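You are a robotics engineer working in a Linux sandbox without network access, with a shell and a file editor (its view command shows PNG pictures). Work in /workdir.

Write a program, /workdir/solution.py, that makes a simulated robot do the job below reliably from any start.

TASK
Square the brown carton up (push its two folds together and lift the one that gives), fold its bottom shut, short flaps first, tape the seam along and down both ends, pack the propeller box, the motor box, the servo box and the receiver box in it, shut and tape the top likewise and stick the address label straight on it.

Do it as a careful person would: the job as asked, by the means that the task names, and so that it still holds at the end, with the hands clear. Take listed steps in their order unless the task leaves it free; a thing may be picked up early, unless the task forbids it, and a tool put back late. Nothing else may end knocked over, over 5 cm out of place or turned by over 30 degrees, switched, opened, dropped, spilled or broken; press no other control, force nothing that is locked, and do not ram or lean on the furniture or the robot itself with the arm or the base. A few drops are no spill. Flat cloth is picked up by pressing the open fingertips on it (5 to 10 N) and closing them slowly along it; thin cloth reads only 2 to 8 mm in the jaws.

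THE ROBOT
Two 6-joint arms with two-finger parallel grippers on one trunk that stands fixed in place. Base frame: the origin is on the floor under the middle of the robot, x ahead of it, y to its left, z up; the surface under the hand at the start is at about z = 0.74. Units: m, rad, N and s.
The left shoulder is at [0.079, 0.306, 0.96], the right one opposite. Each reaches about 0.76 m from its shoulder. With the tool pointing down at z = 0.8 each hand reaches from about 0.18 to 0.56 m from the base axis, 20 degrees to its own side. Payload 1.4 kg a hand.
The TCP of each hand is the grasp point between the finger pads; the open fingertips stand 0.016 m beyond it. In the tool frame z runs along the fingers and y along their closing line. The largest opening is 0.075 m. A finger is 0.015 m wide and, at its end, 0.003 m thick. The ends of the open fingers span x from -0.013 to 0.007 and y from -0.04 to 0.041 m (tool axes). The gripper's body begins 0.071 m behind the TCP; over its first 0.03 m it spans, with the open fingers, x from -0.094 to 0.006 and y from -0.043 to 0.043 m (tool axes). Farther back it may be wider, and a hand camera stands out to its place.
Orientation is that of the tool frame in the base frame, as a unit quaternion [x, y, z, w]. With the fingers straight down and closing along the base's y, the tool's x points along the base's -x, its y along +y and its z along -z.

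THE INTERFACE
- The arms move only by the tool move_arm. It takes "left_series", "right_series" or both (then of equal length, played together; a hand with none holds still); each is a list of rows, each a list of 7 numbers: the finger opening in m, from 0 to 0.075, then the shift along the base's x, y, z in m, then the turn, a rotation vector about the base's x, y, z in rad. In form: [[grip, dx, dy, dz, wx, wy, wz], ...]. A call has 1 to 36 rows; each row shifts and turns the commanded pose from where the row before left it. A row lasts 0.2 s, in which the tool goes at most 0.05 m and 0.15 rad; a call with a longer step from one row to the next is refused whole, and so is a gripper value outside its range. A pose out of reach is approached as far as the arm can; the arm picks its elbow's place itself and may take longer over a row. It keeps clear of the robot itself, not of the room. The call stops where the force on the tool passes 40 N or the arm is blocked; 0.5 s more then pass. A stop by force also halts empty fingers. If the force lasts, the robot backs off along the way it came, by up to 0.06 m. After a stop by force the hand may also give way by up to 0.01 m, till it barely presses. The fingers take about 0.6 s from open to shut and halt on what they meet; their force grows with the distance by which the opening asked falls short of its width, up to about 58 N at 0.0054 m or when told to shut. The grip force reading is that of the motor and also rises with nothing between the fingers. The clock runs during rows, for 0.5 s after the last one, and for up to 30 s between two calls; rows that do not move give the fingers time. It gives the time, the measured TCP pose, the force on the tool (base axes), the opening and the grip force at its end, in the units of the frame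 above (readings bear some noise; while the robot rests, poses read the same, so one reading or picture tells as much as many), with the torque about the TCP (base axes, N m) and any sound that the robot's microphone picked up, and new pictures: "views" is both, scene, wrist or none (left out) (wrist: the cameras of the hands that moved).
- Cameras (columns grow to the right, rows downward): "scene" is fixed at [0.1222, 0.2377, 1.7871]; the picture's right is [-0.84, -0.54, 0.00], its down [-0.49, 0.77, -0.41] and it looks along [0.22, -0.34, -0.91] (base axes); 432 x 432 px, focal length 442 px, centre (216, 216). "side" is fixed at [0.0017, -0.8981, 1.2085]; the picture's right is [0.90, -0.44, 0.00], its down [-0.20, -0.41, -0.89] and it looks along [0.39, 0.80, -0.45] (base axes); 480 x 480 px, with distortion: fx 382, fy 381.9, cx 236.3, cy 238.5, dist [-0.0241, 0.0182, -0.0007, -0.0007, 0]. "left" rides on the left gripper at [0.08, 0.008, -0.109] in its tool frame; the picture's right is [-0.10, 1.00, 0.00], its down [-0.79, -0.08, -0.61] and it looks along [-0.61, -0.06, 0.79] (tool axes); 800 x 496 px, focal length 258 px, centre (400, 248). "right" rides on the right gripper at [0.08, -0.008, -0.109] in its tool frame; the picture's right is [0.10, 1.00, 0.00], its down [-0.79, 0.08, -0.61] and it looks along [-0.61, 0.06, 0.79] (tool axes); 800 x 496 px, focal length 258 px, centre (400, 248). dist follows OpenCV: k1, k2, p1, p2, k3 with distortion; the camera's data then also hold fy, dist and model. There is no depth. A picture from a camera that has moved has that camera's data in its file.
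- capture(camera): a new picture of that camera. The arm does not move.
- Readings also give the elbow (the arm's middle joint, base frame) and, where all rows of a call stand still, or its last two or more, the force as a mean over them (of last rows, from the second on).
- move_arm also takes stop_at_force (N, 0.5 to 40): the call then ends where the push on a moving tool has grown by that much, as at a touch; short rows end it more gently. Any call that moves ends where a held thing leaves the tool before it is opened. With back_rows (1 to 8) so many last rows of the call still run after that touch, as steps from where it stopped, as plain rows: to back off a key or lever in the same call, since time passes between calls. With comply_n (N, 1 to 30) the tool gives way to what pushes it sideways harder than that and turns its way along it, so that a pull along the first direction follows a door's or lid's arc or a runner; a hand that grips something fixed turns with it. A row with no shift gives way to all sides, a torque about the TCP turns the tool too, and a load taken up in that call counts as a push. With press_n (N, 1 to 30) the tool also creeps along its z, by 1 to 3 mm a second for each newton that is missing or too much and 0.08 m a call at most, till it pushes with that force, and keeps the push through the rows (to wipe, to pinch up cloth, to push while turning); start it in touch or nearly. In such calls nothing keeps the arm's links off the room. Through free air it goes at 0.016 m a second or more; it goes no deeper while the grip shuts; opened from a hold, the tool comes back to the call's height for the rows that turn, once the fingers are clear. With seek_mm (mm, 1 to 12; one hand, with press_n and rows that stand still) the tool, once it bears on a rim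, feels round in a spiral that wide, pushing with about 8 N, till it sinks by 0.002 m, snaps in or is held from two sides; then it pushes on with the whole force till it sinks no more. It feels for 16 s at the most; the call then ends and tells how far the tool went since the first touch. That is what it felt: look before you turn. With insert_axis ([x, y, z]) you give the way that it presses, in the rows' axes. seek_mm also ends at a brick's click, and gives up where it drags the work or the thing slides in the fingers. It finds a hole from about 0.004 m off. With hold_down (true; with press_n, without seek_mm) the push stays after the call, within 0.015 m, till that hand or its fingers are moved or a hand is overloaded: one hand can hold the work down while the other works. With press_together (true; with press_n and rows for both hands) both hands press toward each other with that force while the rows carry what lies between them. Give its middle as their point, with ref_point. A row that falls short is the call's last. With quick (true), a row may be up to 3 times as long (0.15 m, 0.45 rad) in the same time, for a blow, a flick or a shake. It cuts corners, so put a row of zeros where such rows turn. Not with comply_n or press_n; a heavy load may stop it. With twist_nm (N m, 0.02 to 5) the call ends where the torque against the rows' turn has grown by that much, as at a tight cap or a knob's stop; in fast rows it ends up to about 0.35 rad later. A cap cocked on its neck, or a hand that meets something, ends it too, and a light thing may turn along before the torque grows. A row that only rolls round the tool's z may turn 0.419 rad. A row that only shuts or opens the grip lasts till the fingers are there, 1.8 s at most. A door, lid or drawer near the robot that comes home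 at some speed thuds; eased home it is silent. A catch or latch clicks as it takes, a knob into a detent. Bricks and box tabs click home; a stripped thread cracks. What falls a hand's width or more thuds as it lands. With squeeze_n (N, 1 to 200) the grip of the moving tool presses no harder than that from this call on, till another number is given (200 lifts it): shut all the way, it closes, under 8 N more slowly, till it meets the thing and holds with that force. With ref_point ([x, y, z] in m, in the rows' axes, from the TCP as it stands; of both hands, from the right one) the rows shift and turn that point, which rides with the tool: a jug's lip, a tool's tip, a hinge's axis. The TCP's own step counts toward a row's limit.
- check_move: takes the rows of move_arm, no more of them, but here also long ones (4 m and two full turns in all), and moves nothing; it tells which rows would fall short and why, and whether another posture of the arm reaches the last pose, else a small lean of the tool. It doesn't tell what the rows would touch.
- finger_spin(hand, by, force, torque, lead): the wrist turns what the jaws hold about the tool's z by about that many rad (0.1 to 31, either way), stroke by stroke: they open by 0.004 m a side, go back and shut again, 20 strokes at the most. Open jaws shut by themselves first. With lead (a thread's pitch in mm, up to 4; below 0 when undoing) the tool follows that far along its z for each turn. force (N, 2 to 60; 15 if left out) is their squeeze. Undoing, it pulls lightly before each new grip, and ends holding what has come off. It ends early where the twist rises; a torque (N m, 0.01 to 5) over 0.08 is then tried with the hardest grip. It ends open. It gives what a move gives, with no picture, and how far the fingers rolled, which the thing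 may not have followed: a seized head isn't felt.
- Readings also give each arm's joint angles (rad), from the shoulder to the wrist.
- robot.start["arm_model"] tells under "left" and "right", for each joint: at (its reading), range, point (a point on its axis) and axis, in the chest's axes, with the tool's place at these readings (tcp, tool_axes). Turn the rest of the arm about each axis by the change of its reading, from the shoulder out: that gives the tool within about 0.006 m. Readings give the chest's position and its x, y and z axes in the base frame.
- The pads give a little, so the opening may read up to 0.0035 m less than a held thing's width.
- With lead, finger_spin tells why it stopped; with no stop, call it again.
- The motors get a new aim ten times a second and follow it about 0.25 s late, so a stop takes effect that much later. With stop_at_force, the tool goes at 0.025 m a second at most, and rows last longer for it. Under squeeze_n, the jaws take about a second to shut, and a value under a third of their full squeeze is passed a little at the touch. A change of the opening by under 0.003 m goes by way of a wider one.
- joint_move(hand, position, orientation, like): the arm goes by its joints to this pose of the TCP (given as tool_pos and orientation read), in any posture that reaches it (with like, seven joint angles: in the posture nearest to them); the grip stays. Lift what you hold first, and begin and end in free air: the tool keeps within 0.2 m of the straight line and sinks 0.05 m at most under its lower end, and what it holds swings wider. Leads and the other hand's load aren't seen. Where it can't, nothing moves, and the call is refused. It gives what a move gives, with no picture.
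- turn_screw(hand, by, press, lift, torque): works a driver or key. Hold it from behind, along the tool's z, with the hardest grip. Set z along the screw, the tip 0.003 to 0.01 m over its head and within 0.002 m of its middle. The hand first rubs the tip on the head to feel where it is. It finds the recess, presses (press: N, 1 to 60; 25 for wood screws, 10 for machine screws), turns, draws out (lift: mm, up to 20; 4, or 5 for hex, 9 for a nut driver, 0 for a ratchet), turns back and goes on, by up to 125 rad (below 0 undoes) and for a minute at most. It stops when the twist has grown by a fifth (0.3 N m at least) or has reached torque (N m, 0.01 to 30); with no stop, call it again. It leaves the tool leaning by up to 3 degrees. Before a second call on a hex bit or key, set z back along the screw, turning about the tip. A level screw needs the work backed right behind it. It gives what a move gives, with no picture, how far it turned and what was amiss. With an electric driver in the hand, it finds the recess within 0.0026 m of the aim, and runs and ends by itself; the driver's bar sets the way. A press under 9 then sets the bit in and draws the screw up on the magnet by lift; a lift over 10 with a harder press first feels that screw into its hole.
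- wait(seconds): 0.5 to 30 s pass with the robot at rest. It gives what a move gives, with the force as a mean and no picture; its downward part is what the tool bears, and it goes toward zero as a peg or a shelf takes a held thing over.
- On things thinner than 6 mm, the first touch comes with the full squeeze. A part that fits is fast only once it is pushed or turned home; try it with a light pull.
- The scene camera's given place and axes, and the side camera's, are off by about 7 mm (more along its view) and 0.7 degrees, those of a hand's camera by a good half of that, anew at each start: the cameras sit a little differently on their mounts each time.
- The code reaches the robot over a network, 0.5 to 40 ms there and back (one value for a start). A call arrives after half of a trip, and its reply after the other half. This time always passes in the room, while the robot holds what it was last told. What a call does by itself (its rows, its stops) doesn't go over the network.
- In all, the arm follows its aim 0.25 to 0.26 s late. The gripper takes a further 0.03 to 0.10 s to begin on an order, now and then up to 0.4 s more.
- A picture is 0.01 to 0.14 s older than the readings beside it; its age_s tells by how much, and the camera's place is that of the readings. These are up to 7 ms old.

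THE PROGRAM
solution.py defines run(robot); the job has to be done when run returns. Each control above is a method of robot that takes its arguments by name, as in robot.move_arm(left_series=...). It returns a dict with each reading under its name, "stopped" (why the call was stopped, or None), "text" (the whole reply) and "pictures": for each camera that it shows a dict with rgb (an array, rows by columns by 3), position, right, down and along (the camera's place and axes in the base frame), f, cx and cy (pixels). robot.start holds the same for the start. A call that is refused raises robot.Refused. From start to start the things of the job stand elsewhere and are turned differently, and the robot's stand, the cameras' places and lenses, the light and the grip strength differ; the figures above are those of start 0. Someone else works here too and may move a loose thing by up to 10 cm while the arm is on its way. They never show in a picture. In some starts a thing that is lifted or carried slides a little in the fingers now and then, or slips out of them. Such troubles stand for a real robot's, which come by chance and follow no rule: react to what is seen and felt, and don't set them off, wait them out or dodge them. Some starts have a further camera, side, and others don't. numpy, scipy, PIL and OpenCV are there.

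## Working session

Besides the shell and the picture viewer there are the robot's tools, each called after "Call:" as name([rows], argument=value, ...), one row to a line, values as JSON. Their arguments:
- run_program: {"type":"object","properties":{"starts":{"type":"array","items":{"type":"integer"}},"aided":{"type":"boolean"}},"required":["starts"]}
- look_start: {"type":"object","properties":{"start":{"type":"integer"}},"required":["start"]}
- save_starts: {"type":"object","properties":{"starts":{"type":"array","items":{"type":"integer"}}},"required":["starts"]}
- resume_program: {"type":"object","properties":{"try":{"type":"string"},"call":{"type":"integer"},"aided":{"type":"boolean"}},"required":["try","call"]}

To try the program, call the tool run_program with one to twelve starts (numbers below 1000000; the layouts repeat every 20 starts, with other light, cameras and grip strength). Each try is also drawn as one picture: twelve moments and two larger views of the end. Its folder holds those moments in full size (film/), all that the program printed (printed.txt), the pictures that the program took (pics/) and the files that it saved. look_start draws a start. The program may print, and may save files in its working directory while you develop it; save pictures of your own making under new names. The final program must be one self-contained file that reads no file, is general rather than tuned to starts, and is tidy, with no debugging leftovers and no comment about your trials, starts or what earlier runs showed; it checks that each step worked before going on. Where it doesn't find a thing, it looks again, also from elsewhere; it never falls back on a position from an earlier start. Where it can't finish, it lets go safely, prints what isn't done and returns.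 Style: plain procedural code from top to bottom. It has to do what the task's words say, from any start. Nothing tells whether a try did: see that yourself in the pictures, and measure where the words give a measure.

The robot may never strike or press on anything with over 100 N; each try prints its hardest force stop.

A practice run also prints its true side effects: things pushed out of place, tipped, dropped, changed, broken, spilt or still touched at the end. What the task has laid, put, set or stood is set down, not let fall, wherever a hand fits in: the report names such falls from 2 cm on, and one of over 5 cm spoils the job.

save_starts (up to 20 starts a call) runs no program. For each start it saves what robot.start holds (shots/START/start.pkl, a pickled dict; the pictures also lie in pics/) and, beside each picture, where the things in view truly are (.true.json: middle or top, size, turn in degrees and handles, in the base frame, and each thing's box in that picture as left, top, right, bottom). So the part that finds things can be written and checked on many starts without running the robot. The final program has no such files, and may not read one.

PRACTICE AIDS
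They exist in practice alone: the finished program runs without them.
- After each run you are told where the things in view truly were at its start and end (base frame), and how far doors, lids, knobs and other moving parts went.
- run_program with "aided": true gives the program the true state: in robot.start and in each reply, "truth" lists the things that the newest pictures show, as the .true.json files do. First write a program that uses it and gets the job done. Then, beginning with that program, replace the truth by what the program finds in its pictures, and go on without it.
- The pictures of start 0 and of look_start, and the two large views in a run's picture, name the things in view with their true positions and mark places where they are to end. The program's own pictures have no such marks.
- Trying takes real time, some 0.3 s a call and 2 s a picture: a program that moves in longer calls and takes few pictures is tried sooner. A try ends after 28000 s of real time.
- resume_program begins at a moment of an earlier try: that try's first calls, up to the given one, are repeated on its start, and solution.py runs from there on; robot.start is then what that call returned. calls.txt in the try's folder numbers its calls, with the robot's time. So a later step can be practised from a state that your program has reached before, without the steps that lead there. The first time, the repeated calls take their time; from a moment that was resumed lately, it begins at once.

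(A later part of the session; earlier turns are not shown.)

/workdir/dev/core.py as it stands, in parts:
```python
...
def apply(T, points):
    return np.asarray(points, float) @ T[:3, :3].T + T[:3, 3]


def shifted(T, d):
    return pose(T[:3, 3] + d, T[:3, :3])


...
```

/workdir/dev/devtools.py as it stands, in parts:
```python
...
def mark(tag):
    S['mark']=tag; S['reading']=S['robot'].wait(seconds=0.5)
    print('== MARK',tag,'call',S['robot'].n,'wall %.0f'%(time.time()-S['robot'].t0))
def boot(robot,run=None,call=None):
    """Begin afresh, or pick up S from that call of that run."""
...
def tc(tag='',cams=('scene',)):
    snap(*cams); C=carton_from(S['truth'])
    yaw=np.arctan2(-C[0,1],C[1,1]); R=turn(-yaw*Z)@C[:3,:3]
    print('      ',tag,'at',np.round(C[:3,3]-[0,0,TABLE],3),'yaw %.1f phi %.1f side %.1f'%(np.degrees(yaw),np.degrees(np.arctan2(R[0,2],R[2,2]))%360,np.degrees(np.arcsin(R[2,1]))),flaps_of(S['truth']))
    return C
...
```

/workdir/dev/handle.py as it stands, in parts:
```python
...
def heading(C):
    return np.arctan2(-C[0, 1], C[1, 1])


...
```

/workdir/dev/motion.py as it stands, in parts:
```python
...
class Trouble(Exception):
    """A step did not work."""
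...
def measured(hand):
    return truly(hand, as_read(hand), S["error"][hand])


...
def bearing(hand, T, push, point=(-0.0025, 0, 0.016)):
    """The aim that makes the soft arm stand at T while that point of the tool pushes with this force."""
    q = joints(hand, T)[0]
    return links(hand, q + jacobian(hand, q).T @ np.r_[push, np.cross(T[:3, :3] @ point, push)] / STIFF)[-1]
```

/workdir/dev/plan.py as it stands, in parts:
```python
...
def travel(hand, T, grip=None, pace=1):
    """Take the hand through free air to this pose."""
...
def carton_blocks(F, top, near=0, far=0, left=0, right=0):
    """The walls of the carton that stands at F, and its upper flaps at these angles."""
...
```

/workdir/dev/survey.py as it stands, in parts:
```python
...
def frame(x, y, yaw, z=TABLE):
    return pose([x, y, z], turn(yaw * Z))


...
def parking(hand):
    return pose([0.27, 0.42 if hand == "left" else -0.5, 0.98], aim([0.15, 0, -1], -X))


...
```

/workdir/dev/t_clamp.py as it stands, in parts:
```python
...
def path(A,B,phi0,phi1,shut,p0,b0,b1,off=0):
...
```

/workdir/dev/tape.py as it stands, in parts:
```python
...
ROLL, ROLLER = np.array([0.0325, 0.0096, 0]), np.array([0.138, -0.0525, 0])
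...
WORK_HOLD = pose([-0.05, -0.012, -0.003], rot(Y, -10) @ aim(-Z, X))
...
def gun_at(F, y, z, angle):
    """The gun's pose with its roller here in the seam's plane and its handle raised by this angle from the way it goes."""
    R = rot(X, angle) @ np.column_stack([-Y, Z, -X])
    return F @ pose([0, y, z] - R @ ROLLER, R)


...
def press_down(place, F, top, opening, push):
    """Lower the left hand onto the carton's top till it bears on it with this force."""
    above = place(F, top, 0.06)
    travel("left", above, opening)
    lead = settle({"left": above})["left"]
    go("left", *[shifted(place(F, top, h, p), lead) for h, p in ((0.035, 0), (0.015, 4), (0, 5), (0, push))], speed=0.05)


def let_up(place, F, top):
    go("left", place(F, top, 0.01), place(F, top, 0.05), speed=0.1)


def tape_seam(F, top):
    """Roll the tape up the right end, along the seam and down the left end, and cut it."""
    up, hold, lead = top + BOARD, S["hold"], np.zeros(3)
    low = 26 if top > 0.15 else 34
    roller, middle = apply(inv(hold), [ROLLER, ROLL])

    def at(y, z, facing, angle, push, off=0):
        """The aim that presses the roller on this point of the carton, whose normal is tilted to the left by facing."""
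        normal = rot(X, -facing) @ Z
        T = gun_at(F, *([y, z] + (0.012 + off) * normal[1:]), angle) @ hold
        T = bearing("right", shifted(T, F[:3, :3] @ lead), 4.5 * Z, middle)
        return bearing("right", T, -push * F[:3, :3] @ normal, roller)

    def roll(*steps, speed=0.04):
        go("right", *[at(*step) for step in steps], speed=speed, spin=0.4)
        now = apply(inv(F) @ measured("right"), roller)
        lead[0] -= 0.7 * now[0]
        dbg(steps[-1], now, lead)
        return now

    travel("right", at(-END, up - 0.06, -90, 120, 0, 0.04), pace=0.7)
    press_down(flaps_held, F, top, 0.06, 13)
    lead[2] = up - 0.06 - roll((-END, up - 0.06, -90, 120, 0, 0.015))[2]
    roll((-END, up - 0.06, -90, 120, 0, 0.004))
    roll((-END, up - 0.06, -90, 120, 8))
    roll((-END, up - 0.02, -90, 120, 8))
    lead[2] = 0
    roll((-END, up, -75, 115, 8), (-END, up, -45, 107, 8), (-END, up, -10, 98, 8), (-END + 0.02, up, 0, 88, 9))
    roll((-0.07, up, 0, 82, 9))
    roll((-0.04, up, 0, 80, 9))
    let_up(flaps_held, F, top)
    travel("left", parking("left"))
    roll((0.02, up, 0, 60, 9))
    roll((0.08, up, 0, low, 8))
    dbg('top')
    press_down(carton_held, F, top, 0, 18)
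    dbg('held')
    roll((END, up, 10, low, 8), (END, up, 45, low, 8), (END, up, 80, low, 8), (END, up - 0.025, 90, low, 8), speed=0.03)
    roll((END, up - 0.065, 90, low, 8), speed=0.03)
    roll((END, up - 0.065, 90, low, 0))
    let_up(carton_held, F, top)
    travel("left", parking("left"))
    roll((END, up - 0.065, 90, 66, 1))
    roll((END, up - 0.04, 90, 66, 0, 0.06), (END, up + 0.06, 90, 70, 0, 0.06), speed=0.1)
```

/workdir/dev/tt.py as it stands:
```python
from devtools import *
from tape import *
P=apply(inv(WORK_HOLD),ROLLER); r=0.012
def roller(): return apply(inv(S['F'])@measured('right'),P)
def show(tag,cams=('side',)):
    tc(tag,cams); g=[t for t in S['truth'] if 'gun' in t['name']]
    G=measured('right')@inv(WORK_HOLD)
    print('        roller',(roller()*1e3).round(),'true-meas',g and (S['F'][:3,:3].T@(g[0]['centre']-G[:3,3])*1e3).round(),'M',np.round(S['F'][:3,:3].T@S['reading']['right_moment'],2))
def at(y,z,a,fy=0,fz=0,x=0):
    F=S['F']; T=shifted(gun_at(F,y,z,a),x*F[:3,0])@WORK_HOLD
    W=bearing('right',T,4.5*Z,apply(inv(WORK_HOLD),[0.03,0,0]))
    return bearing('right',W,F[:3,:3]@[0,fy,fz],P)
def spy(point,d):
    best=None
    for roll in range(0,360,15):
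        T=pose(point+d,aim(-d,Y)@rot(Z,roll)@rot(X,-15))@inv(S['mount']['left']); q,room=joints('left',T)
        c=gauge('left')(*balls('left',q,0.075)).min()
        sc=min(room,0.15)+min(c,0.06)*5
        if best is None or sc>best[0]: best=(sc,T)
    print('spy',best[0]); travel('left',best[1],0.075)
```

```bash
cd /workdir; dev/V 4 450 all
```

```text
resumed; off by [array([-0.3,  0.4,  0. ]), array([-0.8, -0.5,  0. ])]
       long at [ 0.367 -0.147  0.136] yaw 29.4 phi 180.1 side -0.0 BB=53 BW=92 FB=53 LB=91 LW=88 RB=93 RW=88
== MARK gun call 175 wall 24
[ -0.124   0.13  -90.    120.      0.      0.015] [-0.007 -0.153  0.126] [0.005 0.    0.   ] None
[ -0.124   0.13  -90.    120.      0.      0.004] [-0.002 -0.143  0.129] [0.006 0.    0.003] None
[ -0.124   0.13  -90.    120.      8.   ] [-0.002 -0.131  0.134] [0.008 0.    0.003] None
#184 t=314.6 R e=[ 18 -30 -10] a=15.0 F=[ 4 -6 -7] g=0.0221  {'heard': 'rip'}
[ -0.124   0.17  -90.    120.      8.   ] [-0.001 -0.13   0.171] [0.008 0.    0.003] rip
#185 t=318.9 R e=[  4 -17  -4] a=6.0 F=[ 4 -5 -3] g=0.0221  {'heard': 'rip, rip'}
[-0.104  0.19   0.    88.     9.   ] [-0.016 -0.13   0.177] [0.019 0.    0.   ] rip, rip
[-0.07  0.19  0.   82.    9.  ] [-0.016 -0.123  0.175] [0.03 0.   0.  ] None
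[-0.04  0.19  0.   80.    9.  ] [-0.015 -0.112  0.175] [0.041 0.    0.   ] None
[ 0.02  0.19  0.   60.    9.  ] [-0.005  0.018  0.16 ] [0.044 0.    0.   ] None
[ 0.08  0.19  0.   26.    8.  ] [0.037 0.09  0.172] [0.019 0.    0.   ] None
None
       top at [0.303 0.075 0.136] yaw 36.4 phi 180.0 side -0.0 BB=90 FB=90 LB=90 RB=92
        roller [ 37.  90. 172.] true-meas [1. 2. 3.] M [0.14 0.02 0.06]
== MARK top call 194 wall 76
None
       held at [0.301 0.103 0.136] yaw 38.7 phi 180.1 side -0.1 BB=90 BW=88 FB=89 LB=90 LW=92 RB=92 RW=92
        roller [ 52. 110. 171.] true-meas [0. 6. 2.] M [-0.05 -0.13 -0.03]
== MARK held call 200 wall 90
[ 0.124  0.165 90.    26.     8.   ] [0.008 0.112 0.18 ] [0.013 0.    0.   ] None
[ 0.124  0.125 90.    26.     8.   ] [0.005 0.1   0.174] [0.01 0.   0.  ] None
[ 0.124  0.125 90.    26.     0.   ] [0.003 0.107 0.173] [0.008 0.    0.   ] None
#206 t=365.8 R e=[-3 -6 -9] a=1.6 F=[ 1  4 -4] g=0.0218  {'heard': 'snap'}
[ 0.124  0.125 90.    66.     1.   ] [0.005 0.118 0.13 ] [0.004 0.    0.   ] snap
[ 0.124  0.25  90.    70.     0.     0.06 ] [0.005 0.192 0.253] [0. 0. 0.] None
== MARK taped call 208 wall 115
       taped at [0.301 0.163 0.136] yaw 23.6 phi 179.8 side 0.2 BB=90 BW=88 FB=90 LB=90 LW=92 RB=92
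spy 0.021025822129913496
(1800, 900)
```

View /workdir/tmp/m.png

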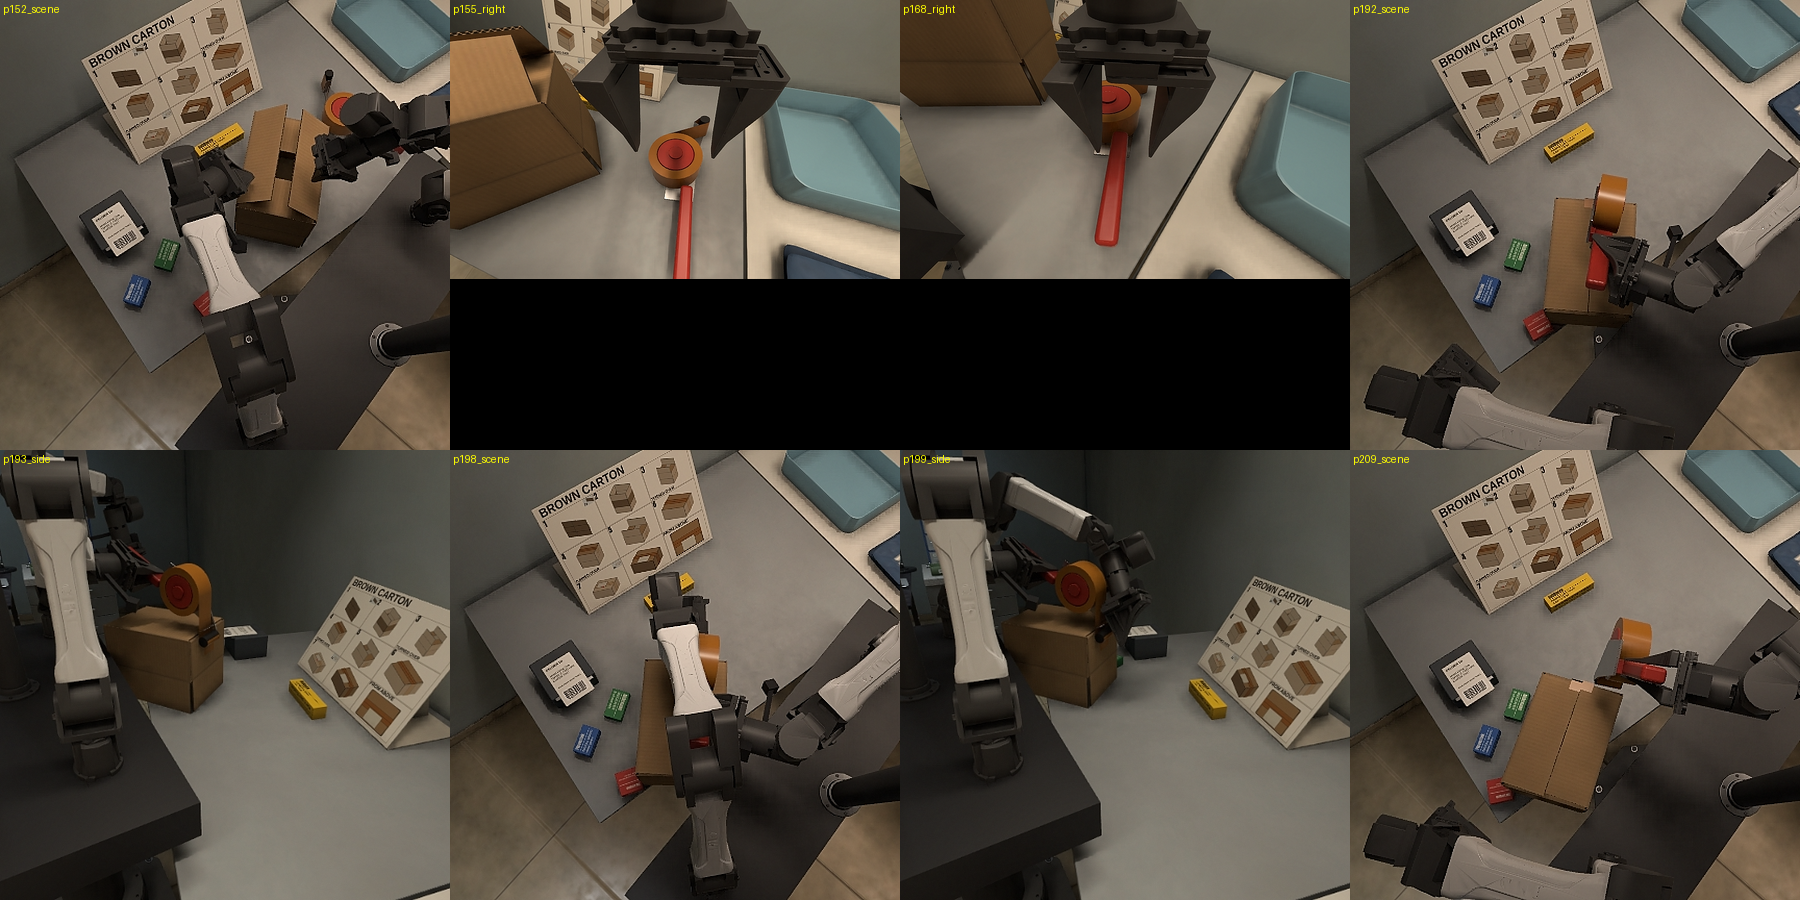

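```bash
cd /workdir; python3 - <<'EOF'
s=open('dev/tape.py').read()
a=s.index('    def roll(')
s=s[:a]+'''    def roll(*steps, speed=0.04):
        go("right", *[at(*step) for step in steps], speed=speed, spin=0.4)
        now = apply(inv(F) @ measured("right"), roller)
        lead[0] -= 0.6 * now[0]
        DBG[0](steps[-1], now, lead)
        return now

    travel("right", at(-END, up - 0.06, -90, 120, 0, 0.04), pace=0.7)
    press_down(flaps_held, F, top, 0.06, 13)
    lead[2] = up - 0.06 - roll((-END, up - 0.06, -90, 120, 0, 0.015))[2]
    roll((-END, up - 0.06, -90, 120, 0, 0.004))
    roll((-END, up - 0.06, -90, 120, 8))
    roll((-END, up - 0.02, -90, 120, 8))
    for rise in (0, 0.006, 0.012, 0.018, 0.024):
        now = roll((-END, up + rise, -90, 112, 7))
        if now[2] > up + 0.007:
            break
    else:
        raise Trouble("the roller does not climb onto the carton")
    lead[2] = 0
    roll((-END + 0.008, up, 0, 100, 0, 0.004))
    roll((-END + 0.008, up, 0, 95, 0, -0.003), (-END + 0.012, up, 0, 90, 9))
    roll((-0.07, up, 0, 82, 9))
    if roll((-0.04, up, 0, 80, 9))[1] < -0.07:
        raise Trouble("the roller does not run along the seam")
    let_up(flaps_held, F, top)
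    travel("left", parking("left"))
    roll((0.02, up, 0, 60, 9))
    lead[1] = 0.08 - roll((0.08, up, 0, low, 8))[1]
    DBG[0]('top')
    press_down(carton_held, F, top, 0, 18)
    DBG[0]('held')
    for beyond in (0, 0.006, 0.012, 0.018, 0.024):
        if roll((END + beyond, up, 0, low, 7))[2] < up + 0.004:
            break
    else:
        raise Trouble("the roller does not leave the top")
    lead[1] = 0
    roll((END, up - 0.008, 90, low, 0), (END, up - 0.012, 90, low, 8), speed=0.03)
    roll((END, up - 0.04, 90, low, 8), speed=0.03)
    roll((END, up - 0.065, 90, low, 8), speed=0.03)
    DBG[0]('down')
    roll((END, up - 0.065, 90, low, 0))
    let_up(carton_held, F, top)
    travel("left", parking("left"))
    roll((END, up - 0.065, 90, 66, 1))
    roll((END, up - 0.04, 90, 66, 0, 0.06), (END, up + 0.06, 90, 70, 0, 0.06), speed=0.1)
'''
open('dev/tape.py','w').write(s)
EOF
cat > solution.py <<'EOF'
import sys; sys.path.insert(0,'/workdir/dev')
from tt import *
def standing(tag,*flaps):
    C=tc(tag); F=S['F']=frame(*C[:2,3],heading(C)); S['world']['carton']=carton_blocks(F,0.1863,*flaps); return F
def run(robot):
    boot(robot,'048',175); robot=S['robot']; top=0.1863; robot.quiet=True
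    F=standing('long',53,53,90,90); G2=S['G']
    def dbg(*a):
        print(*[np.round(v,3) for v in a if not isinstance(v,str)],S['reading'].get('heard'))
        if isinstance(a[0],str): show(a[0],('scene','side')); mark(a[0])
    DBG[0]=dbg
    tape_seam(F,top); mark('taped')
    F=standing('taped',90,90,90,90)
    travel('right',shifted(G2@WORK_HOLD,0.1*Z),pace=0.7)
    spy(apply(F,[0,END,top-0.03]),F[:3,:3]@[0.1,0.22,0.1]); show('spy',('left','side','scene'))
EOF
python3 dev/dry.py 048 175 | tail -4
```

```text
dry run ok, t = 376.4
```

Call:
resume_program(try="048_start2", call=175, aided=true)

```text
start 2: the program ran to its end; ended at 387 s after 49 calls; force stops 0; side effects: parcel gun is still touched; picture: runs/049_start2/film.png
truly, at the start (base frame, m): brown carton middle [0.401, -0.038, 0.742], turned -103.0 degrees; propeller box middle [0.577, -0.165, 0.757], turned -105.0 degrees; brown carton inside top [0.357, -0.029, 0.828], turned -103.0 degrees; motor box middle [0.305, 0.18, 0.76], turned 82.0 degrees; servo box middle [0.456, 0.267, 0.758], turned -66.0 degrees; receiver box middle [0.465, 0.155, 0.753], turned 115.0 degrees; address label middle [0.581, 0.193, 0.815], turned -103.0 degrees; brown carton back bottom flap middle [0.272, -0.184, 0.752], turned to 0.0 degrees (shut 90.0, open 0.0); brown carton back wall middle [0.364, -0.204, 0.752], turned to 178.0 degrees (shut 90.0, open 0.0); brown carton front bottom flap middle [0.309, -0.018, 0.742], turned to 0.0 degrees (shut 90.0, open 0.0); brown carton right bottom flap middle [0.268, -0.219, 0.745], turned to -0.0 degrees (shut 90.0, open 0.0); brown carton left bottom flap middle [0.321, 0.016, 0.749], turned to 0.0 degrees (shut 90.0, open 0.0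); brown carton right wall middle [0.356, -0.239, 0.745], turned to 2.0 degrees (shut 90.0, open 0.0); brown carton left wall middle [0.409, -0.004, 0.749], turned to 2.0 degrees (shut 90.0, open 0.0); brown carton back top flap middle [0.455, -0.225, 0.752], turned to 0.0 degrees (shut 90.0, open 0.0); brown carton front top flap middle [0.493, -0.059, 0.742], turned to 0.0 degrees (shut 90.0, open 0.0)
truly, at the end (base frame, m): brown carton middle [0.299, -0.204, 0.876], turned -59.0 degrees; propeller box middle [0.577, -0.165, 0.757], turned -105.0 degrees; brown carton inside top [0.373, -0.159, 0.921], turned -59.0 degrees; motor box middle [0.305, 0.18, 0.76], turned 82.0 degrees; servo box middle [0.456, 0.267, 0.758], turned -66.0 degrees; receiver box middle [0.465, 0.155, 0.753], turned 115.0 degrees; address label middle [0.581, 0.193, 0.815], turned -103.0 degrees; red tape gun middle [0.331, -0.46, 0.865], turned 23.0 degrees; brown carton left wall middle [0.311, -0.058, 0.876], turned to 87.7 degrees (shut 90.0, open 0.0); brown carton left bottom flap middle [0.332, -0.095, 0.923], turned to 90.7 degrees (shut 90.0, open 0.0); brown carton left top flap middle [0.311, -0.058, 0.787], turned to -0.0 degrees (shut 90.0, open 0.0); brown carton back bottom flap middle [0.414, -0.142, 0.927], turned to 90.3 degrees (shut 90.0, open 0.0); brown carton back wall middle [0.451, -0.12, 0.876], turned to 92.3 degrees (shut 90.0, open 0.0); brown carton front bottom flap middle [0.336, -0.182, 0.927], turned to 90.2 degrees (shut 90.0, open 0.0); brown carton right wall middle [0.438, -0.266, 0.876], turned to 87.7 degrees (shut 90.0, open 0.0); brown carton right top flap middle [0.438, -0.266, 0.787], turned to -0.0 degrees (shut 90.0, open 0.0)
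truly, parts that move: brown carton back bottom flap turns from 90 (shut) to 0 (open) degrees: 0 at the start, 0 to 90.4 on the way, 90.3 at the end; brown carton back wall turns from 90 (shut) to 0 (open) degrees: 178 at the start, 92.3 to 178 on the way, 92.3 at the end; brown carton front bottom flap turns from 90 (shut) to 0 (open) degrees: 0 at the start, 0 to 90.3 on the way, 90.2 at the end; brown carton right bottom flap turns from 90 (shut) to 0 (open) degrees: -0 at the start, -0 to 92.8 on the way, 92.8 at the end; brown carton left bottom flap turns from 90 (shut) to 0 (open) degrees: 0 at the start, 0 to 90.7 on the way, 90.7 at the end; brown carton right wall turns from 90 (shut) to 0 (open) degrees: 2 at the start, 2 to 87.7 on the way, 87.7 at the end; brown carton left wall turns from 90 (shut) to 0 (open) degrees: 2 at the start, 2 to 87.7 on the way, 87.7 at the end; brown carton back top flap turns from 90 (shut) to 0 (open) degrees: 0 at the start, 0 to 0 on the way, 0 at the end
```

```bash
cd /workdir; dev/V 4 450 all
```

```text
resumed; off by [array([0. , 0.2, 0. ]), array([-0.3,  0.1,  0.5])]
       long at [ 0.367 -0.146  0.136] yaw 29.3 phi 180.0 side 0.0 FB=53 RB=93 RW=88
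[ -0.124   0.13  -90.    120.      0.      0.015] [-0.007 -0.154  0.127] [0.004 0.    0.   ] None
[ -0.124   0.13  -90.    120.      0.      0.004] [-0.003 -0.142  0.129] [0.006 0.    0.003] None
[ -0.124   0.13  -90.    120.      8.   ] [-0.003 -0.131  0.133] [0.007 0.    0.003] None
#185 t=314.0 R e=[ 19 -30 -10] a=15.3 F=[ 4 -6 -7] g=0.022  {'heard': 'rip'}
[ -0.124   0.17  -90.    120.      8.   ] [-0.    -0.131  0.17 ] [0.008 0.    0.003] rip
#186 t=315.7 R e=[  8 -15  -7] a=5.8 F=[ 1  0 -4] g=0.0219  {'heard': 'rip'}
[ -0.124   0.19  -90.    112.      7.   ] [-0.007 -0.096  0.207] [0.012 0.    0.003] rip
[ -0.115   0.19    0.    100.      0.      0.004] [ 0.008 -0.116  0.206] [0.007 0.    0.   ] None
[-0.112  0.19   0.    90.     9.   ] [ 0.004 -0.118  0.198] [0.004 0.    0.   ] None
#189 t=322.1 R e=[ 8 -4 24] a=6.8 F=[2 0 6] g=0.0219  {'heard': 'rip'}
[-0.07  0.19  0.   82.    9.  ] [ 0.001 -0.08   0.198] [0.004 0.    0.   ] rip
#190 t=323.7 R e=[ 9 -3 26] a=7.2 F=[ 1 -1  7] g=0.0219  {'heard': 'rip'}
[-0.04  0.19  0.   80.    9.  ] [ 0.001 -0.052  0.198] [0.003 0.    0.   ] rip
#193 t=333.4 R e=[ 3 -5 13] a=4.1 F=[ 1 -1  4] g=0.0219  {'heard': 'rip, rip'}
[ 0.02  0.19  0.   60.    9.  ] [-0.006  0.006  0.196] [0.007 0.    0.   ] rip, rip
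#194 t=338.2 R e=[ -1 -12  -7] a=7.8 F=[ 1 -3  2] g=0.0219  {'heard': 'rip, rip, rip'}
[ 0.08  0.19  0.   26.    8.  ] [-0.001  0.075  0.192] [0.008 0.    0.   ] rip, rip, rip
rip, rip, rip
       top at [ 0.366 -0.148  0.136] yaw 29.3 phi 180.2 side 0.1 BB=90 BW=92 FB=90 LB=91 LW=88 RB=93
        roller [ -1.  75. 192.] true-meas [-0.  3.  4.] M [-0.85  0.09 -0.03]
== MARK top call 197 wall 96
None
       held at [ 0.363 -0.15   0.136] yaw 29.5 phi 180.1 side 0.1 BB=90 BW=92 FB=90 LB=91 LW=88 RB=93 RW=88
        roller [ -0.  77. 192.] true-meas [-0.  2.  4.] M [-0.74  0.17 -0.04]
== MARK held call 204 wall 124
#205 t=351.0 R e=[-2 -3 -9] a=0.6 F=[ 0 -3 -4] g=0.022  {'heard': 'rip'}
[ 0.124  0.19   0.    26.     7.   ] [0.009 0.145 0.176] [0.002 0.005 0.   ] rip
#206 t=353.3 R e=[-3  2 -7] a=4.5 F=[ 0 -1 -3] g=0.0219  {'heard': 'rip'}
[ 0.124  0.178 90.    26.     8.   ] [-0.022  0.094  0.207] [0.016 0.    0.   ] rip
#207 t=355.1 R e=[-3 -5 -5] a=1.4 F=[-1 -2 -1] g=0.0219  {'heard': 'snap'}
[ 0.124  0.15  90.    26.     8.   ] [-0.02   0.082  0.194] [0.028 0.    0.   ] snap
#208 t=356.6 R e=[ -3 -10  -4] a=7.9 F=[-1 -3  3] g=0.0219  {'heard': 'rip'}
[ 0.124  0.125 90.    26.     8.   ] [-0.014  0.071  0.192] [0.036 0.    0.   ] rip
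rip
       down at [ 0.365 -0.154  0.136] yaw 30.5 phi 180.1 side 0.1 BB=90 BW=92 FB=90 LB=91 LW=88 RB=93 RW=88
        roller [-14.  71. 192.] true-meas [-1.  6.  4.] M [-0.83  0.08 -0.12]
== MARK down call 211 wall 150
#212 t=359.1 R e=[ -1 -21   0] a=16.6 F=[ 0 -4  7] g=0.0223  {'heard': 'rip'}
[ 0.124  0.125 90.    26.     0.   ] [0.008 0.088 0.186] [0.032 0.    0.   ] rip
#215 t=368.6 R e=[  6 -19  24] a=15.1 F=[-2  1 17] g=0.0241  {'heard': 'rip'}
[ 0.124  0.125 90.    66.     1.   ] [0.038 0.059 0.181] [0.009 0.    0.   ] rip
#216 t=371.2 R e=[ -2  -2 -11] a=1.4 F=[ 0  0 -5] g=0.0221  {'heard': 'rip, snap'}
[ 0.124  0.25  90.    70.     0.     0.06 ] [0.012 0.193 0.252] [0.002 0.    0.   ] rip, snap
== MARK taped call 217 wall 182
       taped at [ 0.374 -0.162  0.136] yaw 30.5 phi 180.3 side 0.1 BB=90 BW=92 FB=90 LB=91 LW=88 RB=93
spy 0.44999999999999996
       spy at [ 0.375 -0.162  0.136] yaw 30.7 phi 180.0 side -0.0 BB=90 BW=92 FB=90 LB=91 LW=88 RW=88
        roller [ -60. -313.  112.] true-meas [2. 9. 6.] M [-0.07  0.38  0.02]
(1800, 1350)
```

View /workdir/tmp/m.png

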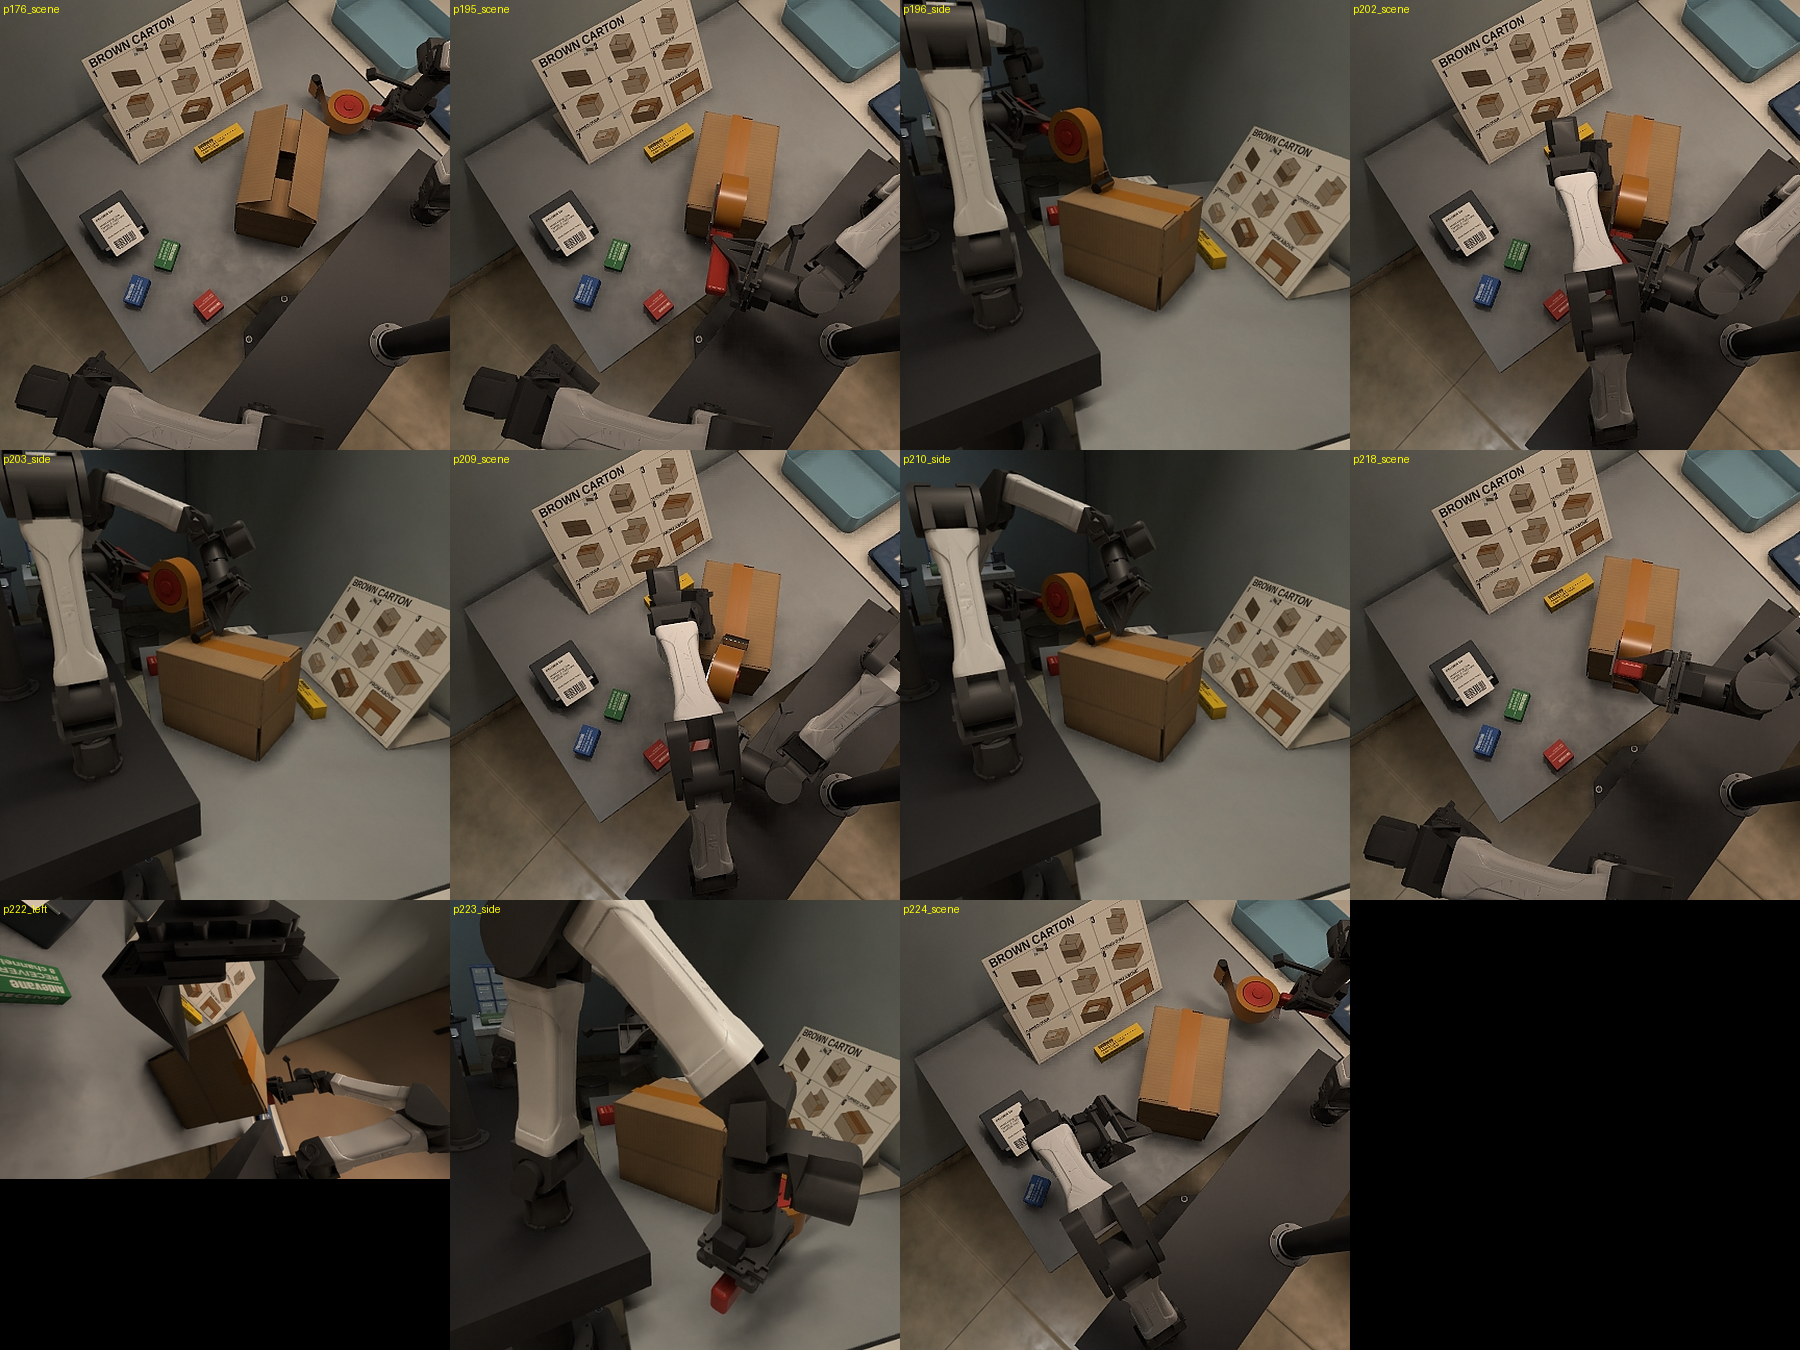

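```bash
cd /workdir; python3 -c "
import cv2,numpy as np
a=cv2.imread('runs/049_start2/p196_side.png')[170:300,170:330]; b=cv2.imread('runs/049_start2/p222_left.png')[170:430,240:560]
cv2.imwrite('tmp/m.png',np.hstack([cv2.resize(a,(800,650),interpolation=cv2.INTER_CUBIC),cv2.resize(b,(800,650),interpolation=cv2.INTER_CUBIC)]))"
```

```text
(no output)
```

View /workdir/tmp/m.png

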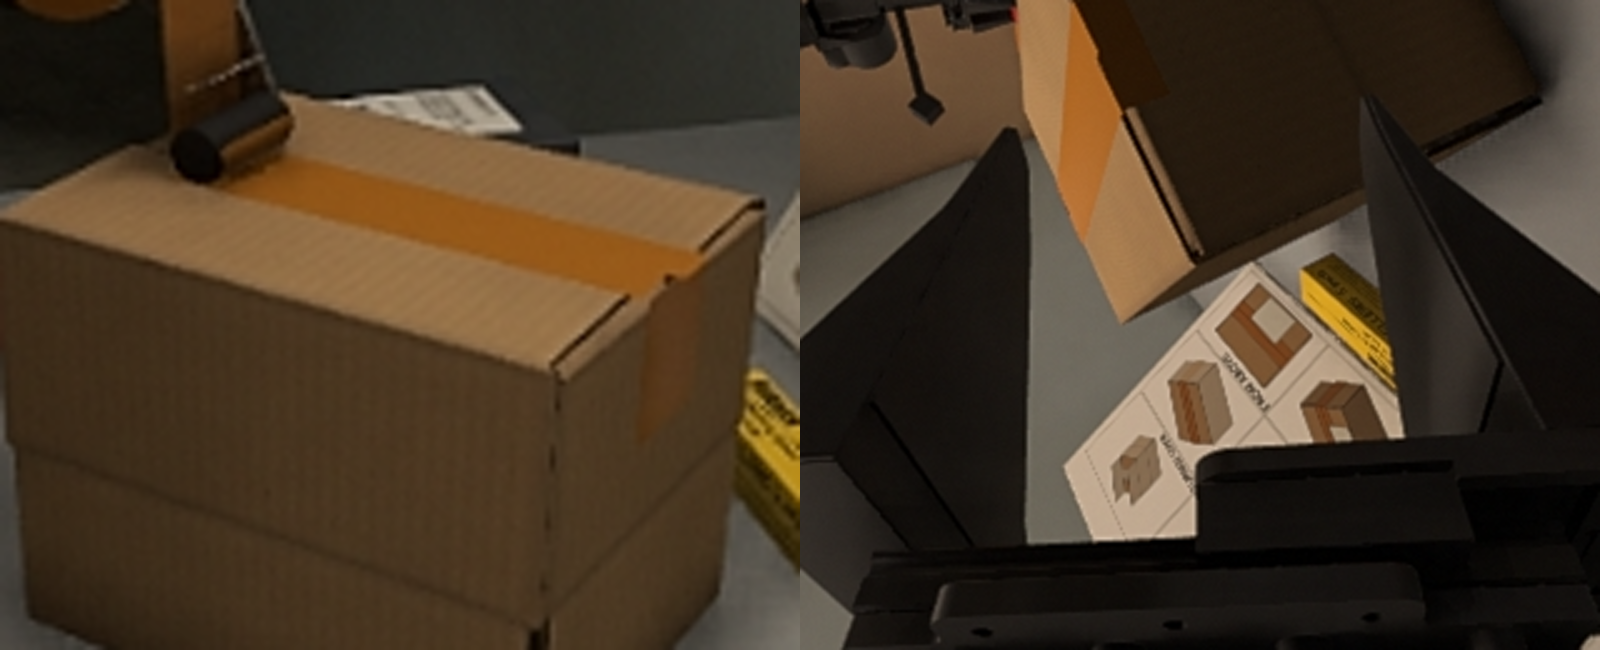

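```bash
cd /workdir; python3 - <<'EOF'
s=open('dev/tape.py').read()
a=s.index('def tape_seam(')
s=s[:a]+'''def roller_aim(F, y, z, facing, angle, push, off=0):
    """The aim that presses the roller on this point of the carton, whose normal is tilted to the left by facing."""
    roller, middle = apply(inv(S["hold"]), [ROLLER, ROLL])
    normal = rot(X, -facing) @ Z
    T = gun_at(F, *([y, z] + (0.012 + off) * normal[1:]), angle) @ S["hold"]
    T = bearing("right", shifted(T, F[:3, :3] @ S["lead"]), 4.5 * Z, middle)
    return bearing("right", T, -push * F[:3, :3] @ normal, roller)


def roll(F, *steps, speed=0.04):
    """Take the roller through these steps, keeping it over the seam. Gives its place on the carton."""
    go("right", *[roller_aim(F, *step) for step in steps], speed=speed, spin=0.4)
    now = apply(inv(F) @ measured("right") @ inv(S["hold"]), ROLLER)
    S["lead"][0] -= 0.6 * now[0]
    DBG[0](steps[-1], now, S["lead"])
    return now


def tape_on(F, top):
    """Hold the flaps shut, start the tape on the right end and roll it up over the edge onto them."""
    up = top + BOARD
    lead = S["lead"] = np.zeros(3)
    travel("right", roller_aim(F, -END, up - 0.065, -90, 120, 0, 0.04), pace=0.7)
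    press_down(flaps_held, F, top, 0.06, 13)
    lead[2] = up - 0.065 - roll(F, (-END, up - 0.065, -90, 120, 0, 0.015))[2]
    roll(F, (-END, up - 0.065, -90, 120, 0, 0.004))
    roll(F, (-END, up - 0.065, -90, 120, 8))
    roll(F, (-END, up - 0.02, -90, 120, 8))
    if not any(roll(F, (-END, up + rise, -90, 112, 7))[2] > up + 0.007 for rise in (-0.006, 0, 0.006, 0.012, 0.018, 0.024)):
        raise Trouble("the roller does not climb onto the carton")
    lead[2] = 0
    roll(F, (-END + 0.02, up, 0, 100, 0, 0.004))
    roll(F, (-END + 0.02, up, 0, 95, 0, -0.003), (-END + 0.024, up, 0, 90, 9))
    roll(F, (-0.07, up, 0, 82, 9))
    if roll(F, (-0.04, up, 0, 80, 9))[1] < -0.07:
        raise Trouble("the roller does not run along the seam")
    let_up(flaps_held, F, top)
    travel("left", parking("left"))


def tape_along(F, top):
    up, low = top + BOARD, 26 if top > 0.15 else 34
    roll(F, (0.02, up, 0, 60, 9))
    S["lead"][1] = 0.08 - roll(F, (0.08, up, 0, low, 8))[1]
    press_down(carton_held, F, top, 0, 18)


def tape_off(F, top):
    """Roll the tape on to the left end and down it, and cut it there."""
    up, low = top + BOARD, 26 if top > 0.15 else 34
    if not any(roll(F, (END + beyond, up, 0, low, 7))[2] < up + 0.004 for beyond in (-0.012, -0.004, 0.004, 0.012, 0.02)):
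        raise Trouble("the roller does not leave the top")
    S["lead"][1] = 0
    S["lead"][2] = up - 0.028 - roll(F, (END, up - 0.028, 90, low, 0, 0.004))[2]
    roll(F, (END, up - 0.028, 90, low, 0, -0.004), (END, up - 0.032, 90, low, 8), speed=0.03)
    roll(F, (END, up - 0.05, 90, low, 8), speed=0.03)
    roll(F, (END, up - 0.068, 90, low, 8), speed=0.03)
    DBG[0]('down')
    roll(F, (END, up - 0.068, 90, low, 0))
    let_up(carton_held, F, top)
    travel("left", parking("left"))
    roll(F, (END, up - 0.068, 90, 66, 1))
    roll(F, (END, up - 0.04, 90, 66, 0, 0.06), (END, up + 0.06, 90, 70, 0, 0.06), speed=0.1)
'''
open('dev/tape.py','w').write(s)
s=open('solution.py').read()
s=s.replace("'048',175","'049',204").replace("F=standing('long',53,53,90,90);","F=S['F']; S['lead']=np.array([0.008,0.005,0]);").replace("tape_seam(F,top)","tape_off(F,top)")
open('solution.py','w').write(s)
EOF
python3 dev/dry.py 049 204 | tail -4
```

```text
dry run ok, t = 383.1
```

Call:
resume_program(try="049_start2", call=204, aided=true)

```text
start 2: the program ran to its end; ended at 389 s after 21 calls; force stops 0; side effects: parcel gun is still touched; picture: runs/050_start2/film.png
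truly, at the start (base frame, m): brown carton middle [0.401, -0.038, 0.742], turned -103.0 degrees; propeller box middle [0.577, -0.165, 0.757], turned -105.0 degrees; brown carton inside top [0.357, -0.029, 0.828], turned -103.0 degrees; motor box middle [0.305, 0.18, 0.76], turned 82.0 degrees; servo box middle [0.456, 0.267, 0.758], turned -66.0 degrees; receiver box middle [0.465, 0.155, 0.753], turned 115.0 degrees; address label middle [0.581, 0.193, 0.815], turned -103.0 degrees; brown carton back bottom flap middle [0.272, -0.184, 0.752], turned to 0.0 degrees (shut 90.0, open 0.0); brown carton back wall middle [0.364, -0.204, 0.752], turned to 178.0 degrees (shut 90.0, open 0.0); brown carton front bottom flap middle [0.309, -0.018, 0.742], turned to 0.0 degrees (shut 90.0, open 0.0); brown carton right bottom flap middle [0.268, -0.219, 0.745], turned to -0.0 degrees (shut 90.0, open 0.0); brown carton left bottom flap middle [0.321, 0.016, 0.749], turned to 0.0 degrees (shut 90.0, open 0.0); brown carton right wall middle [0.356, -0.239, 0.745], turned to 2.0 degrees (shut 90.0, open 0.0); brown carton left wall middle [0.409, -0.004, 0.749], turned to 2.0 degrees (shut 90.0, open 0.0); brown carton back top flap middle [0.455, -0.225, 0.752], turned to 0.0 degrees (shut 90.0, open 0.0); brown carton front top flap middle [0.493, -0.059, 0.742], turned to 0.0 degrees (shut 90.0, open 0.0)
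truly, at the end (base frame, m): brown carton middle [0.29, -0.188, 0.876], turned -60.0 degrees; propeller box middle [0.577, -0.165, 0.757], turned -105.0 degrees; brown carton inside top [0.365, -0.145, 0.921], turned -60.0 degrees; motor box middle [0.305, 0.18, 0.76], turned 82.0 degrees; servo box middle [0.456, 0.267, 0.758], turned -66.0 degrees; receiver box middle [0.465, 0.155, 0.753], turned 115.0 degrees; address label middle [0.581, 0.193, 0.815], turned -103.0 degrees; red tape gun middle [0.331, -0.462, 0.862], turned 23.0 degrees; brown carton left wall middle [0.306, -0.042, 0.876], turned to 87.7 degrees (shut 90.0, open 0.0); brown carton left bottom flap middle [0.326, -0.08, 0.923], turned to 90.6 degrees (shut 90.0, open 0.0); brown carton left top flap middle [0.306, -0.042, 0.787], turned to -0.0 degrees (shut 90.0, open 0.0); brown carton back bottom flap middle [0.406, -0.128, 0.927], turned to 90.3 degrees (shut 90.0, open 0.0); brown carton back wall middle [0.444, -0.106, 0.876], turned to 92.3 degrees (shut 90.0, open 0.0); brown carton front bottom flap middle [0.328, -0.167, 0.927], turned to 90.2 degrees (shut 90.0, open 0.0); brown carton right wall middle [0.428, -0.253, 0.876], turned to 87.7 degrees (shut 90.0, open 0.0); brown carton back top flap middle [0.443, -0.107, 0.783], turned to 1.0 degrees (shut 90.0, open 0.0)
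truly, parts that move: brown carton back bottom flap turns from 90 (shut) to 0 (open) degrees: 0 at the start, 0 to 90.4 on the way, 90.3 at the end; brown carton back wall turns from 90 (shut) to 0 (open) degrees: 178 at the start, 92.3 to 178 on the way, 92.3 at the end; brown carton front bottom flap turns from 90 (shut) to 0 (open) degrees: 0 at the start, 0 to 90.3 on the way, 90.2 at the end; brown carton right bottom flap turns from 90 (shut) to 0 (open) degrees: -0 at the start, -0 to 92.6 on the way, 92.6 at the end; brown carton left bottom flap turns from 90 (shut) to 0 (open) degrees: 0 at the start, 0 to 90.6 on the way, 90.6 at the end; brown carton right wall turns from 90 (shut) to 0 (open) degrees: 2 at the start, 2 to 87.7 on the way, 87.7 at the end; brown carton left wall turns from 90 (shut) to 0 (open) degrees: 2 at the start, 2 to 87.7 on the way, 87.7 at the end; brown carton back top flap turns from 90 (shut) to 0 (open) degrees: 0 at the start, -4.2 to 5.5 on the way, 1 at the end
```

```bash
cd /workdir; dev/V 3 560 all
```

```text
resumed; off by [array([-0.1,  0.6, -0.4]), array([-0.4,  0.1,  0.3])]
#205 t=351.0 R e=[-1 -8 -3] a=5.0 F=[ 0 -3  0] g=0.0219  {'heard': 'rip'}
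[ 0.112  0.19   0.    26.     7.   ] [0.006 0.118 0.193] [0.005 0.005 0.   ] rip
[ 0.124  0.162 90.    26.     0.     0.004] [0.002 0.12  0.19 ] [0.004 0.    0.   ] None
#207 t=355.1 R e=[-2 -2 -4] a=5.2 F=[-1  0  2] g=0.0218  {'heard': 'rip'}
[ 0.124  0.158 90.    26.     8.   ] [-0.027  0.078  0.189] [ 0.02   0.    -0.029] rip
[ 0.124  0.14  90.    26.     8.   ] [-0.024  0.067  0.188] [ 0.035  0.    -0.029] None
[ 0.124  0.122 90.    26.     8.   ] [-0.016  0.061  0.185] [ 0.044  0.    -0.029] None
None
       down at [ 0.36  -0.152  0.136] yaw 29.3 phi 180.1 side -0.1 BB=90 BT=-4 BW=92 FB=90 LB=91 LW=88 RB=93
        roller [-16.  61. 185.] true-meas [-1.  7.  5.] M [-1.57  0.19 -0.13]
== MARK down call 212 wall 14
[ 0.124  0.122 90.    26.     0.   ] [0.008 0.078 0.173] [ 0.04   0.    -0.029] None
#216 t=370.0 R e=[  8 -24  29] a=22.4 F=[-2  0 22] g=0.0268  {'heard': 'rip, rip'}
[ 0.124  0.122 90.    66.     1.   ] [0.042 0.033 0.168] [ 0.014  0.    -0.029] rip, rip
#217 t=372.5 R e=[ -3  -4 -12] a=1.6 F=[-1  0 -6] g=0.0218  {'heard': 'rip'}
[ 0.124  0.25  90.    70.     0.     0.06 ] [0.016 0.192 0.223] [ 0.005  0.    -0.029] rip
== MARK taped call 218 wall 30
       taped at [ 0.367 -0.148  0.136] yaw 29.2 phi 180.1 side -0.0 BB=90 BW=92 FB=90 LB=91 LW=88 RB=93
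#220 t=382.7 R e=[-11  -7 -17] a=5.5 F=[ 0 -1 -4] g=0.0218  {'heard': 'snap'}
spy 0.44999999999999996
       spy at [ 0.367 -0.148  0.136] yaw 29.3 phi 180.0 side -0.1 BB=90 BW=92 FB=90 LB=91 LW=88 RW=88
        roller [ -55. -333.  112.] true-meas [1. 8. 3.] M [-0.09  0.35  0.03]
(1680, 1120)
```

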